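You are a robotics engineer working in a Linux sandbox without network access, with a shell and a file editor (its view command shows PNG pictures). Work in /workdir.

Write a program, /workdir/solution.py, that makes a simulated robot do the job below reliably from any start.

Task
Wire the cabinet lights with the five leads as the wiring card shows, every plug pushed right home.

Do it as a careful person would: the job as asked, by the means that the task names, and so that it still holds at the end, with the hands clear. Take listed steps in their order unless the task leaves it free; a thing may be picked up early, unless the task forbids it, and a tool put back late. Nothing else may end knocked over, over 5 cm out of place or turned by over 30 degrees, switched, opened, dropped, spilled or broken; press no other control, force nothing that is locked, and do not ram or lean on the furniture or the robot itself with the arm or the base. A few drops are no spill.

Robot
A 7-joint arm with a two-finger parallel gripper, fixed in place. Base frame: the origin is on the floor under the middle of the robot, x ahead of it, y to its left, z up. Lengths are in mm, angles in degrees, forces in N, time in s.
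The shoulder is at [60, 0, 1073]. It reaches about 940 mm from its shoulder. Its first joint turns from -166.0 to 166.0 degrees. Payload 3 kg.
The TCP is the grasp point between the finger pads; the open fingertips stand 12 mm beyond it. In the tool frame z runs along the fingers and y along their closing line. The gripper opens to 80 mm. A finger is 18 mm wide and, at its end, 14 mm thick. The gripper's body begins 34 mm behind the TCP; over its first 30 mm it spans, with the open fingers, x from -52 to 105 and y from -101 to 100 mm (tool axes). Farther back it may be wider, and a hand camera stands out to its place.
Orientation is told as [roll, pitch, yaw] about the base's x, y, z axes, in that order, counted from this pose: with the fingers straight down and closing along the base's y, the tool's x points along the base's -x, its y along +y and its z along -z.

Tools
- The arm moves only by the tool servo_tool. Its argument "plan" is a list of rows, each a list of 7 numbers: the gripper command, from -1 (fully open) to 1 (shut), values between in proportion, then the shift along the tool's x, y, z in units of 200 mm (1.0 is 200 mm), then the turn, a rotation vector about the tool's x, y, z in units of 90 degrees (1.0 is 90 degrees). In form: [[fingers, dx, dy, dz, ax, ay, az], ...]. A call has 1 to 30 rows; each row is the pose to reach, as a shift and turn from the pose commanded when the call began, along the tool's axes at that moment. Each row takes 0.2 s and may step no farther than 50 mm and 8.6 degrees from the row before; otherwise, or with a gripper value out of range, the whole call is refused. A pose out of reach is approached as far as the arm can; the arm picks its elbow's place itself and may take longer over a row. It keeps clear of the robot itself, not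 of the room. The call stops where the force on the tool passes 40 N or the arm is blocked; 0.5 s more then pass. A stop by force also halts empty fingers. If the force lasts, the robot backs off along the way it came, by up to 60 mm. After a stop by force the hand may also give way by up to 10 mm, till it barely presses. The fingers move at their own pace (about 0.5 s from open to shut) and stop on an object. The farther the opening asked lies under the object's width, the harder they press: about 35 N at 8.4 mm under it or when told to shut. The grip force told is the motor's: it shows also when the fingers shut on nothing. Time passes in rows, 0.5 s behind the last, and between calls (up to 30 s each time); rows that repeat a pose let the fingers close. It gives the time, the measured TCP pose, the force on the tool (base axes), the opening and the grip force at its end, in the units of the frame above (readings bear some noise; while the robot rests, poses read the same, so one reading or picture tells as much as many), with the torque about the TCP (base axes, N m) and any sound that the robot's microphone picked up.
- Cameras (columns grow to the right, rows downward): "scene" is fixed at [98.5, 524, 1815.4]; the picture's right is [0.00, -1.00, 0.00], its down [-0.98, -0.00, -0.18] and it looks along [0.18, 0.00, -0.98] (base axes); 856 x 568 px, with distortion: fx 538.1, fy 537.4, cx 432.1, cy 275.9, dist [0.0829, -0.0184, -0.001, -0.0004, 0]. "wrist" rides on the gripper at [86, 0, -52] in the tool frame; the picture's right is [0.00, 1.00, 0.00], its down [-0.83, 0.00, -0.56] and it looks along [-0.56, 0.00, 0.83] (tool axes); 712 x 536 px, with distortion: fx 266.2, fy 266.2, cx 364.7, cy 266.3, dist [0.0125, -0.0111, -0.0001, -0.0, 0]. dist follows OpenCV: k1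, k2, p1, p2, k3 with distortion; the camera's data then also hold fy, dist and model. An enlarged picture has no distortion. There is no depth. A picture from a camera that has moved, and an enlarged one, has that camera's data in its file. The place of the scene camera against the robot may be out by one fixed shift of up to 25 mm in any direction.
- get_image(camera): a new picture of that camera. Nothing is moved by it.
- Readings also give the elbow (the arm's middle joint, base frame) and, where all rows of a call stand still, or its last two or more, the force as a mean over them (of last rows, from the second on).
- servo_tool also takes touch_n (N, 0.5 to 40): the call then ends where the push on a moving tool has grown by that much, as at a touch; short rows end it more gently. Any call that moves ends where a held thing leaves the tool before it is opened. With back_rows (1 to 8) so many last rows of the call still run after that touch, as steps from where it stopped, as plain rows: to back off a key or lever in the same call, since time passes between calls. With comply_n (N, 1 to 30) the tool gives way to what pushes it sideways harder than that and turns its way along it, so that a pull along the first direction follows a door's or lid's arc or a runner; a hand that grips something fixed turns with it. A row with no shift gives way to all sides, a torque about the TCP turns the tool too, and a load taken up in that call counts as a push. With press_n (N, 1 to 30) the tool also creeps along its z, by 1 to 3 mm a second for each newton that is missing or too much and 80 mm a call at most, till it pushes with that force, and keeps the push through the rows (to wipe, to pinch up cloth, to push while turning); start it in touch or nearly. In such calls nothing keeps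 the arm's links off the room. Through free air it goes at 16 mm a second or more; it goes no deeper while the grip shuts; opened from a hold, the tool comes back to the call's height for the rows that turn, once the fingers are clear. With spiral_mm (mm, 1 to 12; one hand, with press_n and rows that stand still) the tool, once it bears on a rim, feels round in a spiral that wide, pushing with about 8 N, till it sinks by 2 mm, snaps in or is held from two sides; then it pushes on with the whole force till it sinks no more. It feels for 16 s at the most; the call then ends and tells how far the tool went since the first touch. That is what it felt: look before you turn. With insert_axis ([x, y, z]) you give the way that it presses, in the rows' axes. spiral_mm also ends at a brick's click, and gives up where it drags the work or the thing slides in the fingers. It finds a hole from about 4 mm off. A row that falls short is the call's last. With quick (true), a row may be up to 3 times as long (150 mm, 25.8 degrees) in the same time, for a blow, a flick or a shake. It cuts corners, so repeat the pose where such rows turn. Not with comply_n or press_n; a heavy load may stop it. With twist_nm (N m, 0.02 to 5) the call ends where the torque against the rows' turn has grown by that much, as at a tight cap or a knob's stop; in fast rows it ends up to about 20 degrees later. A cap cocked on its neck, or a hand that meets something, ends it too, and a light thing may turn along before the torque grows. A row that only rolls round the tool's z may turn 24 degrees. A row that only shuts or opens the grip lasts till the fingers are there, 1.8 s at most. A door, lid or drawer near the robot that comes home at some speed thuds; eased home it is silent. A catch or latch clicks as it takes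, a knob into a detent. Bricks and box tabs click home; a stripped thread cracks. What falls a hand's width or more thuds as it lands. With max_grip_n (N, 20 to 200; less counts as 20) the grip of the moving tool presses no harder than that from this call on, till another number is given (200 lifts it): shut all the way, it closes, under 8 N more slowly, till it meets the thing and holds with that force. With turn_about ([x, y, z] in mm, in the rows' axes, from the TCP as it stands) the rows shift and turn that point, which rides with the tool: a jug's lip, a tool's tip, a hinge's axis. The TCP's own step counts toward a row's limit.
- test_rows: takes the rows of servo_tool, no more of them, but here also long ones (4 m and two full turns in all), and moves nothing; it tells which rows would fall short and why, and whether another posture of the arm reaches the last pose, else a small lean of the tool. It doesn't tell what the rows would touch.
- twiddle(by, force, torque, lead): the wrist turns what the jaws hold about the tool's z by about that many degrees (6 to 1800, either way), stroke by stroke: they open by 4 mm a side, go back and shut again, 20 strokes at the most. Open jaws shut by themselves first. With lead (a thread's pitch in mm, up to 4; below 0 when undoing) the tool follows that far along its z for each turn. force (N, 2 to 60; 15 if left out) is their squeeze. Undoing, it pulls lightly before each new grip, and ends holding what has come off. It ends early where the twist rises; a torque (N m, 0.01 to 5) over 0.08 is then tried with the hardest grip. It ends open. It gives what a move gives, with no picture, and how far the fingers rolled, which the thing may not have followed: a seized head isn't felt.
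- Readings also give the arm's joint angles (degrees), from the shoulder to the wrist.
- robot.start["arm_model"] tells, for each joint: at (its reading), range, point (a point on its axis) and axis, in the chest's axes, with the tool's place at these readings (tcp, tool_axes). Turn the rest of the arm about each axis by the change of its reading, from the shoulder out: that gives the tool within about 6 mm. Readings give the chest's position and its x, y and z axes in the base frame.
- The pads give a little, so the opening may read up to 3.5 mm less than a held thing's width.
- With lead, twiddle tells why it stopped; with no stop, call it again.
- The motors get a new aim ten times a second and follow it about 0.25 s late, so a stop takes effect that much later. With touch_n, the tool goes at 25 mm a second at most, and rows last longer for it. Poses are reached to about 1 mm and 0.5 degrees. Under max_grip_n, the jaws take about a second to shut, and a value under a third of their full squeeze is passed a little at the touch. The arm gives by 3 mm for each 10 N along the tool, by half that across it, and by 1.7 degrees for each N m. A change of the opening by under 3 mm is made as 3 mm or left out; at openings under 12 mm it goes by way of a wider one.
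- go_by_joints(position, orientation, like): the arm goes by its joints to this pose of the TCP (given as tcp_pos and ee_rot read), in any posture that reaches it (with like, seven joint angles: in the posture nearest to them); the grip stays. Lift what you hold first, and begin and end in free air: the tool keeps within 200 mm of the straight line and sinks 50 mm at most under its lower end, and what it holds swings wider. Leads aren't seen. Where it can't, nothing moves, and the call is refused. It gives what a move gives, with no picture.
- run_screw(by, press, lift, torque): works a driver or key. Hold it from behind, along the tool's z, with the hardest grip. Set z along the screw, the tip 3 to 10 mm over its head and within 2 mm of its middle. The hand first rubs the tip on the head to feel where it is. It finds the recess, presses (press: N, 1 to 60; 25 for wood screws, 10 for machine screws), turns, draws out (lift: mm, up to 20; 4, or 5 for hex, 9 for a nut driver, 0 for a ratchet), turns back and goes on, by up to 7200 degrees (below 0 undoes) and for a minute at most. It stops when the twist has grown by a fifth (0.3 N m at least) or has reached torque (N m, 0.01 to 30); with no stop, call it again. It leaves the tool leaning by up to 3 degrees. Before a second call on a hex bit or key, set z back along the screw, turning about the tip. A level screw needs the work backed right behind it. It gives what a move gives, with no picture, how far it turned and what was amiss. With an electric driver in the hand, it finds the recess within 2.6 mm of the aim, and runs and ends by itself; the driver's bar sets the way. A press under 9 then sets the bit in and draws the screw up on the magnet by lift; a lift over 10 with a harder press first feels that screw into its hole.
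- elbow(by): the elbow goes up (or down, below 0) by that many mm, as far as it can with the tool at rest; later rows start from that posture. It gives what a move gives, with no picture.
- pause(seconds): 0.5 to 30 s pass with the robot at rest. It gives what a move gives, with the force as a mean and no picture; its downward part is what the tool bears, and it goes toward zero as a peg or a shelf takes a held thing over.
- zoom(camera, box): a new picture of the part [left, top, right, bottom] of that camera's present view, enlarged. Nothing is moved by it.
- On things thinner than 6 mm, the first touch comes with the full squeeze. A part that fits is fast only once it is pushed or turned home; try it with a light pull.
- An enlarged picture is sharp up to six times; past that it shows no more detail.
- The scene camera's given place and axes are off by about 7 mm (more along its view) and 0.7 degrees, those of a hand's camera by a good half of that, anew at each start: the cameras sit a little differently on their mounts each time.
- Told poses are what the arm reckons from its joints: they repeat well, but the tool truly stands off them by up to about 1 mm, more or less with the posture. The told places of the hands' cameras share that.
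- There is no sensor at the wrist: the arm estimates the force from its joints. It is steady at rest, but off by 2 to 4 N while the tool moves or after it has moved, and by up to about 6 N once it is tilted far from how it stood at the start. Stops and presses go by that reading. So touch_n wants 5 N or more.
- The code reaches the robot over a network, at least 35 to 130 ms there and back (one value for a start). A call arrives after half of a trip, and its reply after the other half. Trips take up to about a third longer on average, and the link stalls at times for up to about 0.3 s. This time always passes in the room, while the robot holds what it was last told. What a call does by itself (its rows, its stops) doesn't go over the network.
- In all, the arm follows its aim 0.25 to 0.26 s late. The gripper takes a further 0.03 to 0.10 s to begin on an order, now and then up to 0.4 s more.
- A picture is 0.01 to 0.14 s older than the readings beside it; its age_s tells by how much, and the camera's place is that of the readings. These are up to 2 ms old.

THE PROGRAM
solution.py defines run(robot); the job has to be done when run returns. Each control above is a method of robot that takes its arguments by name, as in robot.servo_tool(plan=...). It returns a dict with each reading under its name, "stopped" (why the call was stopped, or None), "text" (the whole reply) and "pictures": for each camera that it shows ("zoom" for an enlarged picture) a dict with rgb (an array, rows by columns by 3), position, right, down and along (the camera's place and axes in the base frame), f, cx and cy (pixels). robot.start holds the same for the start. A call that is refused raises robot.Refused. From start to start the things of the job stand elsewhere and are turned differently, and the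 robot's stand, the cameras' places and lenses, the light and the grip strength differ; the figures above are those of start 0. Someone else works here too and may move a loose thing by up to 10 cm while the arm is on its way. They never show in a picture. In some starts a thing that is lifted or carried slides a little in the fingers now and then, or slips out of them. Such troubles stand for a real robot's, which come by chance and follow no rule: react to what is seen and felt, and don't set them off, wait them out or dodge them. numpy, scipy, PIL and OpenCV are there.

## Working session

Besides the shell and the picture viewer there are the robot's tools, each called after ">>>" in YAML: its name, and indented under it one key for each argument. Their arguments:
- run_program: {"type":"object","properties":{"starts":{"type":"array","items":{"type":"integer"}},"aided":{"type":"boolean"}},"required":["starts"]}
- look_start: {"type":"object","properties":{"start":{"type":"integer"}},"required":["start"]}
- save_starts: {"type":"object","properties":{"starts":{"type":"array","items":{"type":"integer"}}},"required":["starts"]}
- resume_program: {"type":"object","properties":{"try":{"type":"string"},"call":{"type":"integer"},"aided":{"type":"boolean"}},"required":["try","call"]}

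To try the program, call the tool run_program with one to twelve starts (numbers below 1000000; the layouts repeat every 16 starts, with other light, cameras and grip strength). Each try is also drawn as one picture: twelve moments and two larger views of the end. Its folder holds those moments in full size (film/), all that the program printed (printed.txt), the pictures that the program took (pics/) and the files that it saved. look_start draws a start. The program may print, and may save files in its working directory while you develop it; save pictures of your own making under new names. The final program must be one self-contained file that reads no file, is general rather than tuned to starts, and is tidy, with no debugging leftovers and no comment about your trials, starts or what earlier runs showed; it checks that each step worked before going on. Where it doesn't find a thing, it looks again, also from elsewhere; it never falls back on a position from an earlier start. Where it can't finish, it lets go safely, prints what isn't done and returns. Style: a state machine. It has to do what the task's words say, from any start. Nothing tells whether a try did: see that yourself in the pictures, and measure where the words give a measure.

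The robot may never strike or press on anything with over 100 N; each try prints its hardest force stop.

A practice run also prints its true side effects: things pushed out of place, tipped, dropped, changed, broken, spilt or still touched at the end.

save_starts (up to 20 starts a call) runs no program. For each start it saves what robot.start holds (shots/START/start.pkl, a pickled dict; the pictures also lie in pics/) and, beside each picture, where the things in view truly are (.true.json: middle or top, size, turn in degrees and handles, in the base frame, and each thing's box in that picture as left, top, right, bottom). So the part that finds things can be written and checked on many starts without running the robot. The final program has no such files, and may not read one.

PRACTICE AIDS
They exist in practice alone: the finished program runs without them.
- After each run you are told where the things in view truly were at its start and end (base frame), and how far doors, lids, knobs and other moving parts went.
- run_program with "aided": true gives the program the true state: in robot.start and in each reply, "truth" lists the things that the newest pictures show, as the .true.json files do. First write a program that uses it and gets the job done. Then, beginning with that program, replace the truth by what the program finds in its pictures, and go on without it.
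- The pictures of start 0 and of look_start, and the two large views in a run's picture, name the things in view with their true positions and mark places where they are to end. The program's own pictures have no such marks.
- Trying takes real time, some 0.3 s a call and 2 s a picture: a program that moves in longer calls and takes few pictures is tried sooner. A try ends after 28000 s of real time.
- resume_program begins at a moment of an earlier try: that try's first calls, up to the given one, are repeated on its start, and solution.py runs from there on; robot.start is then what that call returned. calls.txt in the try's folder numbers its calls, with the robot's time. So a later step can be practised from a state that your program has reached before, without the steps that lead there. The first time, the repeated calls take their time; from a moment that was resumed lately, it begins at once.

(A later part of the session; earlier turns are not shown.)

View /workdir/dev/a.png

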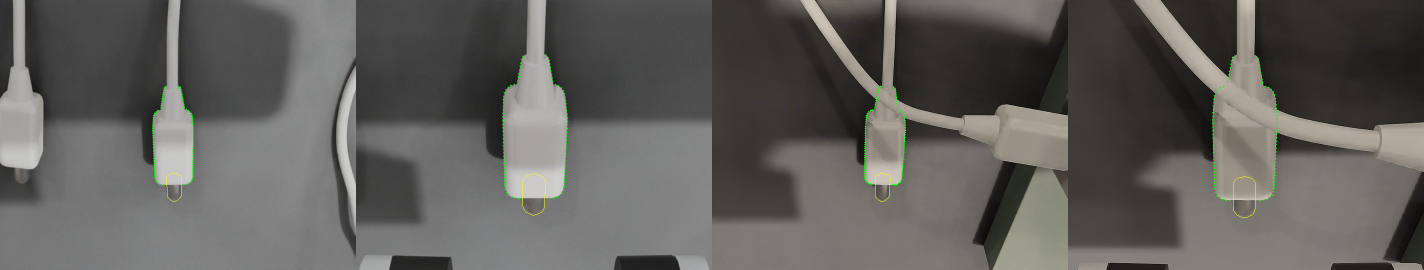

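```bash
cd /workdir && ls && ls src dev && wc -l src/*.py && cat src/80_job.py
```

```text
build.sh
dev
pics
runs
shots
solution.py
src
start0
dev:
a.png
b.png
base.py
boards.py
brief.sh
cards.py
ends.py
exp_survey.py
fault.py
held_set.py
heldstat.py
hook.py
lib.py
old
sheet.py
sim.py
surv.py
t1.py
t10.py
t11.py
t12.py
t13.py
t14.py
t15.py
t16.py
t17.py
t18.py
t19.py
t2.py
t3.py
t4.py
t5.py
t6.py
t7.py
t8.py
t9.py
util.py
x0.npy

src:
10_core.py
20_board.py
30_plugs.py
40_leads.py
50_arm.py
60_grips.py
70_plan.py
80_job.py
  174 src/10_core.py
  125 src/20_board.py
  304 src/30_plugs.py
  183 src/40_leads.py
  184 src/50_arm.py
  203 src/60_grips.py
  307 src/70_plan.py
  413 src/80_job.py
 1893 total


# ---------------------------------------------------------------------------- the state machine

# Places for the hand camera, in the board's frame.
FIRST_LOOKS = [(272, -230, 250), (272, -280, 330), (200, -220, 220), (340, -220, 220), (272, -200, 200)]
SURVEY_LOOKS = [(290, -170, 440), (430, -140, 420), (150, -200, 420)]
# Looks at the sockets: the x that is looked at, and the look's turn, its dip and the hand's pitch.
SOCKET_LOOKS = [(60, 0, 28, -22), (80, -38, 42, -5), (250, 38, 42, -5), (270, 0, 50, 12),
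                (460, -38, 42, -5), (460, 0, 28, -22), (400, 38, 42, -5)]

CRUISE = 130.0    # the TCP's height over the table while the hand is empty
CARRY = 25.0      # a carried plug's height over the sockets
HOME_GAP = 1.6    # a plug that stands out farther than this is not home
MOST_SURVEYS = 70


def miswired(leads, seated):
    """The sockets whose plugs belong to another lead than the plug in their mate."""
    return [plug.socket for lead in leads if lead.cost < CLEAR for plug in lead.plugs
            if plug.socket and mate(plug.socket) in seated and lead.other(plug).socket != mate(plug.socket)]


class Job:
    """Each state does one step, checks it and returns the next state."""

    def __init__(self, robot):
        self.robot, self.arm = robot, Arm(robot)
        self.rough = self.board = self.chart = self.room = None
        self.leads = []
        self.sought = []      # places at which the board was sought in vain
        self.seated = {}      # socket: plug, in the order of seating
        self.checked = set()  # sockets looked at closely since anything was last moved
        self.proud = set()    # sockets whose plugs were last seen short of home
        self.balked = []      # plugs that were gone for in vain, as they lay
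        self.tugged = []      # places at which cables were pinched
        self.tries = collections.Counter()
        self.plan = self.plug = self.socket = None
        self.held = self.hole = self.roll = None
        self.clicked = False

    def run(self):
        state = self.find_board
        while state:
            try:
                state = state()
            except Exception as trouble:  # whatever went wrong, the hand lets go and looks anew
                print(f'{state.__name__}: {trouble}')
                if state == self.finish:
                    return
                state = self.recover if self.may_try('recover', MOST_SURVEYS) else self.finish

    # ---- what several states share

    def may_try(self, what, most):
        self.tries[what] += 1
        return self.tries[what] <= most

    def must(self, went, what):
        if not went:
            self.tries['short'] += self.arm.wrist_at_end
            raise Trouble(f"{what}: {self.arm.reply['stopped'] or 'the arm fell short'}")

    def soar(self, goal):
        """Takes the hand up first and then to a pose, while it is not known what stands where."""
        arm = self.arm
        arm.travel(within_reach(arm.aim.shifted(max(0.0, goal.tcp[2] - arm.aim.tcp[2]) * UP)), within_reach(goal), rest=1)
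        self.must(not arm.reply['stopped'], 'looking round')

    def fly(self, goal, width=None):
        """Takes the empty hand to a pose, over everything on the table."""
        arm, floor = self.arm, self.board.table + CRUISE
        up, over = (within_reach(pose.shifted(max(0.0, floor - pose.tcp[2]) * UP)) for pose in (arm.aim, goal))
        self.must(arm.move(up), 'rising')
        arm.travel(over, goal, grip=width and opening(width), rest=1)
        self.must(not arm.reply['stopped'], 'crossing the table')

    def come_down(self, pose, width):
        """Brings the open fingers down to a grip, feeling the last of the way."""
        arm = self.arm
        self.checked.clear()
        self.must(arm.travel(pose.shifted(-20 * pose.axes[:, 2]), grip=opening(width), step=15), 'coming down')
        arm.settle()
        arm.move(pose, step=5, rest=1, touch_n=8)
        self.must(arm.gap(arm.measured(), pose) < 3.5, 'coming down')

    def shut(self, least, most):
        self.arm.move(grip=SHUT, rest=1)
        if not least < self.arm.width < most:
            raise Trouble(f'the fingers closed to {self.arm.width} mm')

    def let_go(self, width):
        """Opens the fingers and draws them up, feeling whether a cable comes along."""
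        arm = self.arm
        self.held = None
        clear = within_reach(arm.aim.shifted(-32 * arm.aim.axes[:, 2]))
        for wider in (0.0, 6.0, 12.0):
            arm.move(grip=opening(width + wider), rest=1)
            if arm.move(clear, step=5, rest=1, touch_n=10):
                break

    def look_at(self, middle, half):
        """An enlarged picture of a box about a place, with half sides along the tool's axes."""
        return self.arm.look(middle + box_corners((-np.array(half), half)) @ self.arm.aim.axes.T)

    def at_depth(self, depth):
        return seating_pose(self.board, self.held, self.hole, depth, self.roll)

    def depth(self):
        """How deep the held plug's pin is in its hole."""
        return (self.arm.measured().point(self.held.point(PIN_TIP)) - self.hole) @ self.board.axes[:, 1]

    def grip_on_plug(self):
        grip = self.room.plug_grip(self.plug, self.socket)
        if grip is None:
            raise Trouble('there is no room for the fingers')
        return grip

    def takeable(self, plug):
        return plug.score > 0 and sum(plug.same_as(other, 6.0) for other in self.balked) < 2

    def judge_seat(self, view, socket):
        """Notes what a close view shows of a seated plug."""
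        gap = seat_gap(view, self.board, self.seated[socket])
        self.checked.add(socket)
        if gap == math.inf:
            del self.seated[socket]
            self.proud.discard(socket)
        elif gap is not None:
            self.seated[socket] = seated_plug(self.board, self.seated[socket].colour, socket, max(gap, 0.0) * (gap > HOME_GAP))
            (self.proud.add if gap > HOME_GAP else self.proud.discard)(socket)

    # ---- finding things

    def find_board(self):
        """Finds the board in the scene picture, and makes sure of it from high over that place."""
        arm, robot = self.arm, self.robot
        if not self.may_try('board', len(FIRST_LOOKS)):
            return self.finish
        count = self.tries['board']
        pictures = [robot.start['pictures']['scene']]
        if count > 1:
            aside = heading(robot.start['tcp_pos'] - SHOULDER) + 45 * (count // 2) * (-1) ** count
            self.soar(arm.eye_at(SHOULDER + 400 * level(aside) + 140 * UP, aside, -10))
            pictures = [robot.get_image(camera=name)['pictures'][name] for name in ('scene', 'wrist')]
        rough, score = max((spot_board(View(picture), self.sought) for picture in pictures), key=lambda found: found[1])
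        if score > 0.2:
            self.soar(arm.eye_at(rough.world(SURVEY_LOOKS[0]), rough.yaw, 18))
            arm.untwist()
            self.rough, score = spot_board(View(robot.get_image(camera='wrist')['pictures']['wrist']))
            if score > 0.4:
                return self.find_sockets
            self.sought.append(rough)
        raise Trouble('the board is not in sight')

    def find_sockets(self):
        """Finds the row of sockets, then measures it from several sides."""
        arm, rough = self.arm, self.rough
        self.must(arm.travel(arm.eye_at(rough.world(FIRST_LOOKS[self.tries['board'] - 1]), rough.yaw, 0), rest=1), 'going to the board')
        first = arm.look(rough.world(box_corners(((-100, 0, -70), (645, 0, 70)))))
        board = match_sockets(first, rough)
        if board is None:
            raise Trouble('the sockets are not in sight')
        pictures = [first.picture]
        for x, side, dip, pitch in SOCKET_LOOKS:
            eye = board.world([x, 0, 0]) - 190 * frame(board.yaw + side, dip)[:, 0]
            arm.travel(arm.eye_at(eye, board.yaw + side, pitch), rest=1)
            pictures.append(arm.look(board.world(box_corners(((max(x - 100, -25), 0, -30), (min(x + 100, 570), 0, 30))))).picture)
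        board, fix, miss = adjust(pictures, board)
        if miss > 0.7:
            raise Trouble('the views of the sockets disagree')
        self.board, arm.fix = board, fix
        return self.survey

    def survey(self):
        """Maps the leads from above; where that leaves doubts, from other places too."""
        board, arm = self.board, self.arm
        if not self.may_try('survey', MOST_SURVEYS):
            return self.finish
        results = []
        for eye in SURVEY_LOOKS:
            self.fly(arm.eye_at(board.world(eye), board.yaw, 18))
            arm.untwist()
            views = [arm.look(board.world(box_corners(((left, -320, TABLE_Z), (right, 130, TABLE_Z)))))
                     for left, right in ((-300, eye[0] + 10), (eye[0] - 10, 860))]
            chart = Map(views, board, (-300, -310), (860, 140), 1.0)
            leads = find_leads(chart, list(self.seated.values()), self.leads)
            doubt = (sum(max(0.0, lead.cost - CLEAR) for lead in leads if lead.loose)
                     + LOST * (abs(len(WIRING) - len(leads)) + 3 * bool(miswired(leads, self.seated))))
            results.append((doubt, chart, leads))
            if doubt < 8:
                break
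        _, self.chart, self.leads = min(results, key=lambda result: result[0])
        self.room = Room(board, self.seated, self.leads, WRIST_SPAN - 7.0 * min(self.tries['short'], 2))
        return self.choose

    def inspect(self):
        """Looks closely at a seated plug and its neighbours."""
        near = [name for name in self.seated if 0 <= SOCKETS[name] - SOCKETS[self.socket] <= 80]
        middle = np.mean([self.seated[name].middle for name in near], axis=0)
        self.fly(within_reach(Pose(middle + 55 * UP, wrist_yaw(self.board.yaw, middle))))
        view = self.look_at(middle, (30, 58, 10))
        for name in near:
            self.judge_seat(view, name)
        return self.choose if all(name in self.seated for name in near) else self.survey

    def choose(self):
        """Decides what is next: a seat to put right, a lead to finish, one to begin, or a plug to pull clear."""
        done = len(self.seated) == len(SOCKETS)
        for self.socket in SOCKETS:
            if self.socket in self.proud and self.may_try(('press', self.socket), 3):
                return self.press_again
            if self.socket in set(self.seated) - self.checked and (done or not self.chart.shows(self.seated[self.socket])):
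                return self.inspect
        wrong = miswired(self.leads, self.seated)
        for self.socket in reversed(self.seated):
            if self.socket in wrong and self.may_try('unplug', 3):
                return self.unplug

        planner = Planner(self.room, self.chart, self.takeable)
        for step in planner.steps():
            for lead, above, worth in planner.hindrances(step):
                kind = ('tug', len(self.seated), lead.colour, len(lead.loose), bool(above))
                self.plan = self.may_try(kind, 2 if above else 6) and planner.tug(lead, above, self.tugged)
                if self.plan and self.plan.cost < worth:
                    return self.tug
            if step.route is not None:
                self.plan, self.plug, self.socket = step, step.plug, step.socket
                return self.approach
        return self.survey if not done and self.may_try('look again', 2) else self.finish

    # ---- one plug into one socket

    def approach(self):
        """Finds the plug again from two heights, and comes to rest right over it."""
        colour = self.plug.colour
        self.balked.append(self.plug)
        grip = self.grip_on_plug()
        self.fly(within_reach(grip.pose.shifted(95 * UP)), grip.width)
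        view = self.look_at(self.plug.middle, (50, 50, 10))
        x, y, _ = self.board.local(self.plug.middle)
        near = Map([view], self.board, (x - 65, y - 65), (x + 65, y + 65), 0.5).plugs(colour, self.seated.values(), 3)
        found = [plug for pair in near for plug in pair if plug.score > pair[0].score - 0.15 and plug.same_as(self.plug, 14.0)]
        if not found:
            raise Trouble('the plug is not where it was')
        edges = [Edges(view, colour, self.plug.middle)]
        self.plug = fit_plug(edges, found[0], (2, 2, 2, 8, 6, 6), (2.5, 2, 1.5, 1, 0.7))
        grip = self.grip_on_plug()
        self.must(self.arm.travel(within_reach(grip.pose.shifted(40 * UP)), grip=opening(grip.width), rest=1), 'hovering')
        edges.append(Edges(self.look_at(self.plug.middle, (32, 22, 10)), colour, self.plug.middle))
        self.plug = fit_plug(edges, self.plug, (3, 3, 4, 15, 10, 6), (2.5, 2, 1.5, 1, 0.7))
        if fit_plug(edges[1:], self.plug, (1, 1, 1, 3, 3, 3), (0.7,)).score < 0.35:
            raise Trouble('the plug is not where it was')
        return self.pick

    def pick(self):
        grip = self.grip_on_plug()
        self.come_down(grip.pose, grip.width)
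        self.shut(10.5, self.plug.breadth + 1.0)
        self.held = in_hand(self.plug, self.arm.measured())
        if self.arm.width > 16.0:  # held across its edges
            self.held = self.held.moved([0, 0, 0], [45, 0, 0])
        return self.carry

    def carry(self):
        """Takes the plug along its route, low over the table, to just before its socket."""
        arm, board = self.arm, self.board
        self.hole, self.roll = board.socket(self.socket), self.room.seating_roll(self.held, self.socket) or 0
        tail, stage = self.held.point(TAIL), self.at_depth(STAGE)
        poses = [within_reach(arm.aim.toward(stage, share, tail).placing(tail, board.world([x, y, CARRY])))
                 for x, y, share in self.plan.route[1:]]
        self.must(arm.move(*poses, stage, step=20, swing=6, pivot=tail, rest=1, touch_n=12), 'carrying')
        self.tries['push'] = 0
        return self.align

    def align(self):
        """Looks how the plug sits in the fingers now, and where its hole is."""
        if self.arm.width < 10.5:
            raise Trouble('the plug has left the fingers')
        here = self.arm.measured()
        view = self.look_at(here.point(self.held.middle + [-8, 0, 0]), (40, 14, 12))
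        seen = fit_held(view, self.held, here)
        if seen.score > 0.55:
            self.held = seen
        self.roll = self.room.seating_roll(self.held, self.socket)
        if self.roll is None:
            raise Trouble('the plug sits too badly in the fingers')
        hole = spot_socket(view, self.board, self.socket, 1.6)
        if hole is not None:
            self.hole = hole
        return self.enter

    def enter(self):
        """Feels the pin into its hole."""
        arm = self.arm
        self.must(arm.move(self.at_depth(STAGE + 3), self.at_depth(-5.0), step=6, rest=1, touch_n=8), 'nearing the socket')
        arm.settle()
        arm.move(self.at_depth(6.0), step=1.5, touch_n=9)
        self.clicked = 'snap' in arm.heard
        if self.depth() < 1.5 and self.tries['push']:
            way = [float(v) for v in self.board.axes[:, 1] @ arm.aim.axes]
            arm.move(rest=2, press_n=12, spiral_mm=4, insert_axis=way)
            self.clicked = 'snap' in arm.heard
            arm.settle()
            self.hole = arm.aim.point(self.held.point(PIN_TIP)) - self.depth() * self.board.axes[:, 1]
        return self.push if self.depth() >= 1.5 else self.back_out

    def push(self):
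        """Pushes the plug home, harder if it has not clicked."""
        arm = self.arm
        arm.move(self.at_depth(PIN_LENGTH + 10.0), step=1.5, touch_n=28)
        self.clicked |= 'snap' in arm.heard
        if not self.clicked:
            arm.move(self.at_depth(self.depth() + 12.0), step=1.0, rest=2, touch_n=35)
            self.clicked = 'snap' in arm.heard
        arm.move(arm.measured().shifted(-0.5 * self.board.axes[:, 1]), rest=1)
        if not self.clicked and self.depth() < PIN_LENGTH - 2.5:
            return self.back_out
        self.seated[self.socket] = seated_plug(self.board, self.held.colour, self.socket)
        return self.release

    def release(self):
        """Lets go, rises and looks whether the plug is home."""
        if not self.clicked and self.tries['press', self.socket] == 0:
            self.proud.add(self.socket)
        self.let_go(max(SNUG + 1, self.arm.width + 5))
        self.judge_seat(self.look_at(self.seated[self.socket].middle, (32, 22, 10)), self.socket)
        return self.survey

    # ---- putting things right

    def take_seated(self):
        plug = self.seated[self.socket]
        self.hole = self.board.socket(self.socket)
        held, self.roll = self.room.seated_grip(plug)
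        pose = seating_pose(self.board, held, plug.point(PIN_TIP), 0.0, self.roll)
        self.fly(pose.shifted(-40 * pose.axes[:, 2]), SNUG + 1)
        self.come_down(pose, SNUG + 1)
        self.shut(10.5, SNUG)
        self.held, self.clicked, self.tries['push'] = held, False, 0

    def back_out(self):
        """Draws back a pin that missed its hole or stuck in it, for another aim."""
        self.seated.pop(self.socket, None)
        self.arm.move(self.at_depth(-3.0), step=2.0)
        self.must(self.arm.travel(self.at_depth(STAGE), step=6, rest=1), 'backing out')
        if not self.may_try('push', 3):
            raise Trouble('the pin does not go in')
        return self.align

    def press_again(self):
        self.take_seated()
        self.proud.discard(self.socket)
        return self.push

    def unplug(self):
        """Draws a plug out of the wrong socket."""
        self.take_seated()
        self.arm.move(self.at_depth(STAGE), step=2.0, rest=1)
        if self.depth() < 0:
            del self.seated[self.socket]
        return self.recover

    def tug(self):
        """Pinches a cable and pulls its plug into the open."""
        arm, tug = self.arm, self.plan
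        self.tugged.append(tug.point)
        grip = self.room.cable_grip(tug.point, tug.yaw)
        self.fly(within_reach(grip.pose.shifted(45 * UP)), grip.width)
        found = spot_cable(self.look_at(tug.point, (20, 24, 5)), tug.lead.colour, tug.point, grip.pose.yaw)
        if not found:
            raise Trouble('the cable is not where it was')
        grip = self.room.cable_grip(*found) or grip
        self.come_down(grip.pose, grip.width)
        self.shut(0.8, 6.0)
        x, y, spin = tug.route[-1]
        place = self.board.world([x, y, TABLE_Z + 3.0])
        end = within_reach(Pose(place + FINGERTIP, within_wrist(arm.aim.yaw + spin, place, self.room.wrist_span)))
        arm.move(arm.aim.shifted(8 * UP), end.shifted(6 * UP), end, step=15, swing=6, touch_n=9)
        self.let_go(grip.width)
        return self.survey

    def recover(self):
        """Lays down whatever the fingers hold, clear of the sockets, and opens them."""
        arm = self.arm
        arm.settle()
        if self.held is not None and arm.width > 8 and self.socket not in self.seated:
            _, y, z = self.board.local(in_room(self.held, arm.aim).middle)
            out = arm.aim.shifted(min(0.0, OPEN_Y[1] - y) * self.board.axes[:, 1])
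            arm.move(out, step=10, touch_n=10)
            arm.move(arm.aim.shifted(min(0.0, TABLE_Z + BODY_HALF[2] + 2.0 - z) * UP), step=10, touch_n=8)
        self.held = None
        if arm.grip == SHUT:
            self.let_go(max(SNUG + 1, arm.width + 5))
        return self.survey if self.board else self.find_board

    def finish(self):
        """Tells what is not done, and takes the hand clear."""
        wrong = miswired(self.leads, self.seated)
        for name in SOCKETS:
            if name not in self.seated:
                print(f'not done: {name} has no plug')
            elif name in wrong:
                print(f'not done: {name} has the wrong lead')
            elif name in self.proud:
                print(f'not done: the plug in {name} is not home')
        self.recover()
        if self.board:
            self.fly(self.arm.eye_at(self.board.world(SURVEY_LOOKS[0]), self.board.yaw, 18))


def run(robot):
    Job(robot).run()
```

```bash
cd /workdir && cat src/10_core.py src/30_plugs.py
```

```text
"""Wire the cabinet lights: red, blue and three white leads, as the wiring card shows."""
import collections
import contextlib
import functools
import itertools
import math

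import cv2
import numpy as np
from scipy import ndimage
from scipy.optimize import least_squares
from scipy.spatial import cKDTree
from scipy.spatial.transform import Rotation

UP = np.array([0.0, 0.0, 1.0])
FINGERS_DOWN = np.diag([-1.0, 1.0, -1.0])
SHOULDER = np.array([60.0, 0.0, 1073.0])

# The kit, in the board's frame: the origin is the driver's socket, x runs along the row of
# sockets, y into the sockets and z up.
SOCKETS = {'driver OUT': 0.0, 'dimmer IN': 80.0, 'dimmer OUT': 120.0, 'splitter IN': 193.0,
           'splitter A': 231.0, 'splitter B': 269.0, 'splitter C': 307.0,
           'light A': 385.0, 'light B': 465.0, 'light C': 545.0}
WIRING = [('red', 'driver OUT', 'dimmer IN'), ('blue', 'dimmer OUT', 'splitter IN'),
          ('white', 'splitter A', 'light A'), ('white', 'splitter B', 'light B'),
          ('white', 'splitter C', 'light C')]
TABLE_Z = -33.0
BOARD_BOX = ((-125.0, -2.0, TABLE_Z), (615.0, 148.0, -15.0))
MODULE_BOXES = [((-90.0, 0.0, -15.0), (30.0, 50.0, 15.0)), ((60.0, 0.0, -15.0), (140.0, 50.0, 15.0)),
                ((170.0, 0.0, -15.0), (330.0, 50.0, 15.0))]
for _x in (385.0, 465.0, 545.0):
    MODULE_BOXES += [((_x - 15, 0.0, -15.0), (_x + 15, 28.0, 15.0)),
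                     ((_x - 35, 24.0, -15.0), (_x + 35, 93.0, 18.0))]
BENCH_HEIGHT = 740.0  # only aims the first look; the sockets then give the true height


class Trouble(Exception):
    """A step did not work out."""


def mate(socket):
    return next(b if a == socket else a for _, a, b in WIRING if socket in (a, b))


# ---------------------------------------------------------------------------------- geometry

def unit(v):
    return v / max(np.linalg.norm(v), 1e-9)


def ramp(value, zero, one):
    return np.clip((value - zero) / (one - zero), 0, 1)


def wrap(degrees):
    return (degrees + 180.0) % 360.0 - 180.0


def heading(v):
    return math.degrees(math.atan2(v[1], v[0]))


def level(degrees):
    """The level unit vector with this heading."""
    return np.array([math.cos(math.radians(degrees)), math.sin(math.radians(degrees)), 0.0])


def turn(vector):
    return Rotation.from_rotvec(vector, degrees=True).as_matrix()


def turn_between(a, b):
    """The rotation vector, in a's own axes and in degrees, that takes frame a to frame b."""
    return Rotation.from_matrix(a.T @ b).as_rotvec(degrees=True)


def frame(yaw, pitch=0.0, roll=0.0):
    """Axes whose x has this heading and dips by pitch."""
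    return Rotation.from_euler('xyz', [roll, pitch, yaw], degrees=True).as_matrix()


def box_corners(box):
    return np.array(list(itertools.product(*zip(*box))), float)


def box_distances(points, boxes):
    """How far each point is from the nearest box; below 0 inside."""
    low, high = np.moveaxis(np.array(boxes, float)[..., :points.shape[-1]], 1, 0)
    return np.maximum(low - points[..., None, :], points[..., None, :] - high).max(-1).min(-1)


class Board:
    """The board's frame in the robot's base frame."""

    def __init__(self, origin, yaw):
        self.origin = np.array(origin, float)
        self.yaw = yaw  # heading of the way into the sockets
        self.axes = frame(yaw - 90.0)

    def world(self, points):
        return self.origin + np.asarray(points, float) @ self.axes.T

    def local(self, points):
        return (np.asarray(points, float) - self.origin) @ self.axes

    def socket(self, name):
        return self.world([SOCKETS[name], 0.0, 0.0])

    @property
    def table(self):
        return self.origin[2] + TABLE_Z


class View:
    """A picture with its camera; fix corrects the camera's told place and axes."""

    def __init__(self, picture, fix=None):
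        self.picture = picture
        self.rgb = picture['rgb']
        left, _, right = np.linalg.svd(np.array([picture['right'], picture['down'], picture['along']], float))
        self.axes = left @ right
        self.eye = np.array(picture['position'], float)
        if fix is not None:
            self.eye = self.eye + fix[:3] @ self.axes
            self.axes = turn(fix[3:]) @ self.axes
        self.f = picture['f']
        self.matrix = np.array([[self.f, 0, picture['cx']], [0, picture.get('fy') or self.f, picture['cy']], [0, 0, 1]])
        dist = picture.get('dist')
        self.dist = np.zeros(5) if dist is None else np.array(dist, float)

    def project(self, points):
        c = (np.asarray(points, float) - self.eye) @ self.axes.T
        depth = np.maximum(c[..., 2], 1e-3)
        x, y = c[..., 0] / depth, c[..., 1] / depth
        if self.dist.any():
            k1, k2, p1, p2, k3 = self.dist
            r2 = np.minimum(x * x + y * y, 4.0)
            gain = 1 + r2 * (k1 + r2 * (k2 + r2 * k3))
            x, y = (x * gain + 2 * p1 * x * y + p2 * (r2 + 2 * x * x),
                    y * gain + p1 * (r2 + 2 * y * y) + 2 * p2 * x * y)
        k = self.matrix
        return np.stack([k[0, 0] * x + k[0, 2], k[1, 1] * y + k[1, 2]], -1)

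    def rays(self, pixels):
        flat = cv2.undistortPoints(np.asarray(pixels, float).reshape(-1, 1, 2), self.matrix, self.dist)[:, 0]
        rays = np.c_[flat, np.ones(len(flat))] @ self.axes
        return (rays / np.linalg.norm(rays, axis=1, keepdims=True)).reshape(np.shape(pixels)[:-1] + (3,))

    def mm_per_pixel(self, point):
        return ((point - self.eye) @ self.axes[2]) / self.f

    def inside(self, pixels, margin=1):
        rows, cols = self.rgb.shape[:2]
        return ((pixels[..., 0] >= margin) & (pixels[..., 0] <= cols - 1 - margin)
                & (pixels[..., 1] >= margin) & (pixels[..., 1] <= rows - 1 - margin))

    def resample(self, points):
        """The colours seen at a grid of points, and which of the points are in the picture."""
        pixels = np.clip(self.project(points), -1e4, 1e4).astype(np.float32)
        colours = cv2.remap(self.rgb.astype(np.float32), pixels[..., 0], pixels[..., 1], cv2.INTER_LINEAR,
                            borderMode=cv2.BORDER_REPLICATE)
        return colours, self.inside(pixels)


def plane_grid(origin, across, down, xs, ys):
    return origin + xs[None, :, None] * across + ys[:, None, None] * down


def local_peaks(score, size, floor):
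    """Row and column of each local maximum over floor, the highest first."""
    rows, cols = np.nonzero((score == ndimage.maximum_filter(score, size)) & (score > floor))
    order = np.argsort(-score[rows, cols])
    return list(zip(rows[order], cols[order]))


# -------------------------------------------------------------------------------------- plugs

# A plug's frame: the origin is the middle of its body, x points out along the pin.
BODY_HALF = np.array([13.0, 7.0, 7.0])
PIN_TIP = np.array([23.0, 0.0, 0.0])
TAIL = np.array([-23.0, 0.0, 0.0])
CABLE_RADIUS = 1.7


def _rings(*rings):
    angles = np.arange(16) * np.pi / 8
    return np.concatenate([np.c_[np.full(16, x), r * np.cos(angles), r * np.sin(angles)] for x, r in rings])


def _rounded_box(half, radius):
    octant = np.array([unit(np.array(v, float)) for v in itertools.product(range(5), repeat=3) if sum(v) == 4])
    return np.concatenate([(half - radius + radius * octant) * sign for sign in itertools.product((-1, 1), repeat=3)])


BODY = _rounded_box(BODY_HALF, 2.9)
SLEEVE = _rings((-13.0, 4.5), (-23.0, 2.85))
PIN = _rings((13.0, 2.75), (21.5, 2.75), (23.0, 1.6))
STUB = _rings((-23.0, CABLE_RADIUS), (-29.0, CABLE_RADIUS))


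class Plug:
    def __init__(self, colour, middle, axes, score=0.0, socket=None):
        self.colour, self.middle, self.axes = colour, np.array(middle, float), axes
        self.score, self.socket = score, socket

    def point(self, local):
        return self.middle + np.asarray(local, float) @ self.axes.T

    @property
    def yaw(self):
        return heading(self.axes[:, 0])

    @property
    def dip(self):
        return -math.degrees(math.asin(np.clip(self.axes[2, 0], -1, 1)))

    @property
    def breadth(self):
        """How wide the body is from above; more than its side where it stands on an edge."""
        return np.ptp(self.point(BODY) @ level(self.yaw + 90.0))

    def moved(self, shift, spin):
        """Shifted, and turned about its middle; both are given in its own axes."""
        return Plug(self.colour, self.point(shift), self.axes @ turn(spin), self.score, self.socket)

    def same_as(self, other, within=5.0):
        return (self.colour == other.colour and np.linalg.norm(self.middle - other.middle) < within
                and self.axes[:, 0] @ other.axes[:, 0] > 0.9)


def strength(rgb, colour):
    """A measure that is high on a lead of this colour and drops at its edge."""
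    red, green, blue = np.moveaxis(rgb.astype(np.float32), -1, 0)
    if colour == 'red':
        return (red - green) / (red + green + 25)
    if colour == 'blue':
        return (blue - red) / (blue + red + 25)
    return np.log((red + green + blue + 3 * np.minimum(np.minimum(red, green), blue)) / 6 + 12)


def paint(mask, pixels, value=1):
    """Fills the convex hull of the pixels."""
    hull = cv2.convexHull(np.round(np.clip(pixels, -2e4, 2e4) * 16).astype(np.int32))
    cv2.fillConvexPoly(mask, hull, value, shift=4)
    return mask


def disc(radius):
    return cv2.getStructuringElement(cv2.MORPH_ELLIPSE, (2 * round(radius) + 1,) * 2)


def outline(view, plug, spacing=0.8):
    """Points of the plug, in its own frame, that make its outline in a view, with the outward normals."""
    scale = view.mm_per_pixel(plug.middle)
    hulls = []
    for part in (BODY, SLEEVE, PIN, STUB):
        pixels = view.project(plug.point(part))
        order = cv2.convexHull(pixels.astype(np.float32), returnPoints=False)[:, 0]
        sides = np.roll(pixels[order], -1, 0) - pixels[order]
        lengths = np.linalg.norm(sides, axis=1) + 1e-9
        hulls.append((part[order], pixels[order], np.c_[sides[:, 1], -sides[:, 0]] / lengths[:, None], lengths))
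    points, normals = [], []
    for k, (corners, pixels, outward, lengths) in enumerate(hulls[:2]):
        ends = np.r_[0, np.cumsum(lengths)]
        at = np.arange(spacing / 2, ends[-1] * scale, spacing) / scale
        side = np.minimum(np.searchsorted(ends, at) - 1, len(lengths) - 1)
        share = ((at - ends[side]) / lengths[side])[:, None]
        following = (side + 1) % len(lengths)
        here = pixels[side] + share * (pixels[following] - pixels[side])
        free = np.ones(len(at), bool)
        for j, (_, others, their_outward, _) in enumerate(hulls):
            if j != k and (j != 2 or plug.colour == 'white'):
                free &= np.max(((here[:, None] - others) * their_outward).sum(2), axis=1) * scale > 0.4
        points.append((corners[side] + share * (corners[following] - corners[side]))[free])
        normals.append(outward[side][free])
    return np.concatenate(points), np.concatenate(normals)


class Edges:
    """The slopes of one colour's strength in a view. Shaded, a white plug may be darker than the table at its tail."""

    def __init__(self, view, colour, near, shaded=False):
        self.view = view
        self.reversed = 0.7 if shaded and colour == 'white' else 0.0
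        self.scale = view.mm_per_pixel(near)
        image = strength(cv2.GaussianBlur(view.rgb.astype(np.float32), (0, 0), max(0.7, 0.12 / self.scale)), colour)
        self.image = image.astype(np.float32)
        self.full = 0.16 if colour != 'white' else 0.1 if shaded else 0.2

    def drop(self, pixels, normals, across=0.35):
        """How much the strength drops outward over these pixels; 1 is a clear edge."""
        half = normals * max(across / self.scale, 1.2)
        inner, outer = (cv2.remap(self.image, *np.moveaxis((pixels + side * half).astype(np.float32), -1, 0),
                                  cv2.INTER_LINEAR, borderMode=cv2.BORDER_REPLICATE) for side in (-1, 1))
        return (inner - outer) / self.full * self.view.inside(pixels, 3)

    def find(self, pixels, normals, reach):
        """For each pixel the best edge along its normal: how many mm out, and how clear it is."""
        offsets = np.linspace(-reach, reach, 61)
        drops = self.drop(pixels[:, None] + normals[:, None] * (offsets / self.scale)[:, None], normals[:, None])
        clear = np.maximum(drops, -self.reversed * (normals[:, 1:] < 0.5) * drops)
        best = np.argmax(clear / (1 + 0.35 * clear) * np.exp(-0.7 * (offsets / reach) ** 2), axis=1)
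        return offsets[best], np.minimum(clear[np.arange(len(best)), best], 1)


def fit_plug(edges, plug, spread, reaches, shown=None):
    """Moves a plug until its outline lies on the edges in the views.

    spread tells how far it may be off: mm along its axes and degrees about them. shown picks the
    outline's points that nothing hides. The score is the share of the outline that lies on an edge.
    """
    x = np.zeros(6)
    spread = np.array(spread, float)
    for reach in reaches:
        now = plug.moved(x[:3], x[3:])
        slopes, misses, weights = [], [], []
        for edge in edges:
            points, normals = outline(edge.view, now)
            keep = edge.view.inside(edge.view.project(now.point(points)), 3)
            if shown is not None:
                keep &= shown(now.point(points))
            if keep.sum() < 8:
                continue
            points, normals = points[keep], normals[keep]
            pixels = edge.view.project(now.point(points))
            miss, clear = edge.find(pixels, normals, reach)
            nudged = [plug.moved(*np.split(x + 0.05 * change, 2)).point(points) for change in np.eye(6)]
            slopes.append(((edge.view.project(np.array(nudged)) - pixels) * normals).sum(2).T * edge.scale / 0.05)
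            misses.append(miss)
            weights.append(clear)
        if not slopes:
            return Plug(plug.colour, plug.middle, plug.axes, 0.0)
        slopes, misses, weights = np.concatenate(slopes), np.concatenate(misses), np.concatenate(weights)
        change = np.zeros(6)
        for _ in range(6):
            left = misses - slopes @ change
            trust = weights / (1 + (left / (0.22 * reach)) ** 2) ** 2 / 0.3 ** 2
            change = np.linalg.solve((slopes.T * trust) @ slopes + np.diag(spread ** -2),
                                     (slopes.T * trust) @ misses - x / spread ** 2)
        x += change
    fitted = plug.moved(x[:3], x[3:])
    fitted.score = float(np.mean(weights * (abs(misses - slopes @ change) < 0.35)))
    return fitted


class Map:
    """Views from one place, levelled into one picture of the table, with each colour's leads as 0 to 1."""

    def __init__(self, views, board, low, high, step):
        self.board, self.step = board, step
        xs, ys = np.arange(low[0], high[0], step), np.arange(high[1], low[1], -step)
        grid = plane_grid(board.world([0, 0, TABLE_Z + 2.0]), board.axes[:, 0], board.axes[:, 1], xs, ys)
        eye = board.local(views[0].eye)
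        rgb = np.zeros(grid.shape, np.float32)
        self.view = View(dict(rgb=rgb, position=views[0].eye, right=board.axes[:, 0], down=-board.axes[:, 1], along=-UP,
                              f=(views[0].eye[2] - grid[0, 0, 2]) / step,
                              cx=(eye[0] - low[0]) / step, cy=(high[1] - eye[1]) / step))
        covered = np.zeros(grid.shape[:2], np.uint8)
        for box in [BOARD_BOX] + MODULE_BOXES:
            paint(covered, self.view.project(board.world(box_corners(box))))
        covered = ndimage.binary_dilation(covered, iterations=max(1, round(1.5 / step)))
        self.leads = {colour: np.zeros(covered.shape, np.float32) for colour in ('red', 'blue', 'white')}
        self.ridges = np.zeros(covered.shape, np.float32)
        depth = np.zeros(covered.shape)
        for view in views:
            colours, seen = view.resample(grid)
            seen &= ~self._behind_fingers(view, grid)
            inward = ndimage.distance_transform_edt(np.pad(seen, 1))[1:-1, 1:-1]
            use, depth = inward > depth, np.maximum(inward, depth)
            if not (seen & ~covered).any():
                continue
            colours = cv2.GaussianBlur(colours, (0, 0), 0.6)
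            rgb[use] = colours[use]
            above = {colour: self._above_table(strength(colours, colour), seen & ~covered) for colour in self.leads}
            for colour in ('red', 'blue'):
                self.leads[colour][use] = np.clip((above[colour] - 0.06) / 0.2, 0, 1)[use]
            self.leads['white'][use] = np.clip((above['white'] - 0.03) / 0.22, 0, 1)[use]
            thin = cv2.morphologyEx(above['white'], cv2.MORPH_TOPHAT, disc(4.0 / step))
            self.ridges[use] = np.clip((thin - 0.06) / 0.22, 0, 1)[use]
        self.hidden = covered | (depth == 0)
        for image in (self.leads['white'], self.ridges):
            image *= 1 - np.maximum(self.leads['red'], self.leads['blue'])
        for image in (*self.leads.values(), self.ridges):
            image[self.hidden] = 0

    @staticmethod
    def _behind_fingers(view, grid):
        c = (grid - view.eye) @ view.axes.T
        return c[..., 1] > 0.30 * c[..., 2]

    def _above_table(self, image, table):
        """The image less its local median over the open table."""
        skip = max(1, round(2.0 / self.step))
        coarse, known = image[::skip, ::skip], table[::skip, ::skip]
        middle = float(np.median(image[table]))
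        coarse = np.clip((coarse - middle) * 128 + 128.5, 0, 255).astype(np.uint8)
        rough = cv2.medianBlur(np.where(known, coarse, 128).astype(np.uint8), 27)
        nearest = ndimage.distance_transform_edt(~known, return_distances=False, return_indices=True)
        ground = cv2.medianBlur(np.where(known, coarse, rough[tuple(nearest)]), 27).astype(np.float32)
        return image - middle - (cv2.resize(ground, image.shape[::-1], interpolation=cv2.INTER_LINEAR) - 128) / 128

    def place(self, pixels, height):
        rays = self.view.rays(pixels)
        return self.view.eye + rays * ((height - self.view.eye[2]) / rays[..., 2])[..., None]

    def shape_of(self, plug, parts=(BODY, SLEEVE, PIN)):
        mask = np.zeros(self.hidden.shape, np.uint8)
        for part in parts:
            paint(mask, self.view.project(plug.point(part)))
        return mask > 0

    def shows(self, plug):
        """Whether the map has the plug's colour where the plug should be, or can't tell."""
        shape = self.shape_of(plug, (BODY, SLEEVE)) & ~self.hidden
        return not shape.any() or self.leads[plug.colour][shape].mean() > 0.4

    def _template(self, plug, centre, half):
        """What the map should show of a plug about the pixel centre, and how much each pixel counts."""
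        def drawn(*parts):
            mask = np.zeros((6 * half + 3,) * 2, np.uint8)
            for part in parts:
                paint(mask, (self.view.project(plug.point(part)) - centre + half) * 3 + 1, 255)
            return cv2.resize(mask, (2 * half + 1,) * 2, interpolation=cv2.INTER_AREA).astype(np.float32) / 255

        solid, pin = drawn(BODY, SLEEVE, STUB), drawn(PIN)
        body = drawn(BODY)
        near = ndimage.distance_transform_edt(np.maximum(drawn(BODY, SLEEVE), pin) < 0.5) * self.step < 4.0
        weight = (near | (solid > 0.5)) * (1.6 - 0.9 * body) * np.where(solid > 0.1, 1.0, 0.6)
        if plug.colour == 'white':
            solid = np.maximum(solid, 0.35 * pin)
        return solid, (weight / weight.sum()).astype(np.float32)

    def _match(self, colour, seed, yaws):
        """For each heading, the plug near the pixel seed that fits the map best."""
        half, slack = round(44 / self.step), round(10 / self.step)
        size = 2 * (half + slack) + 1
        image = cv2.getRectSubPix(self.leads[colour], (size, size), seed)
        shown = cv2.getRectSubPix((~self.hidden).astype(np.float32), (size, size), seed)
        height = self.board.table + BODY_HALF[2]
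        centre = np.array(seed)
        plugs = []
        for yaw in yaws:
            wanted, weight = self._template(Plug(colour, self.place(centre, height), frame(yaw)), centre, half)

            def total(values, kernel):
                return cv2.matchTemplate(values, kernel, cv2.TM_CCORR)

            misfit = (total(image * image, weight) - 2 * total(image, weight * wanted)
                      + total(shown, weight * wanted ** 2) + 0.25 * total(1 - shown, weight))
            row, col = np.unravel_index(misfit.argmin(), misfit.shape)
            plugs.append(Plug(colour, self.place(centre + [col - slack, row - slack], height), frame(yaw),
                              1 - float(misfit[row, col]) / 0.3))
        return plugs

    def plugs(self, colour, known=(), most=8):
        """The plugs lying about, each as its two best readings: one for either way round."""
        mask = self.leads[colour] > 0.5
        for plug in known:
            mask &= ~ndimage.binary_dilation(self.shape_of(plug), iterations=round(2 / self.step))
        mask = ndimage.binary_closing(mask, iterations=max(1, round(1 / self.step)))
        found = []
        for _ in range(most + 6):
            depth = ndimage.distance_transform_edt(mask) * self.step
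            if depth.max() < 4.5 or len(found) == most:
                break
            row, col = np.unravel_index(cv2.GaussianBlur(depth, (0, 0), 1.5 / self.step).argmax(), depth.shape)
            seed = (float(col), float(row))
            best = max(self._match(colour, seed, range(0, 360, 15)), key=lambda plug: plug.score)
            seed = tuple(self.view.project(best.middle))
            pair = sorted((max(self._match(colour, seed, best.yaw + flip + np.arange(-12, 13, 4)), key=lambda plug: plug.score)
                           for flip in (0, 180)), key=lambda plug: -plug.score)
            shape = self.shape_of(pair[0], (BODY,))
            if pair[0].score > 0.35 and (mask & shape).sum() > 0.5 * shape.sum():
                found.append(pair)
                mask &= ~ndimage.binary_dilation(self.shape_of(pair[0]), iterations=max(1, round(1 / self.step)))
            mask[np.hypot(*np.ogrid[-row:mask.shape[0] - row, -col:mask.shape[1] - col]) * self.step < 5] = False
        return found
```

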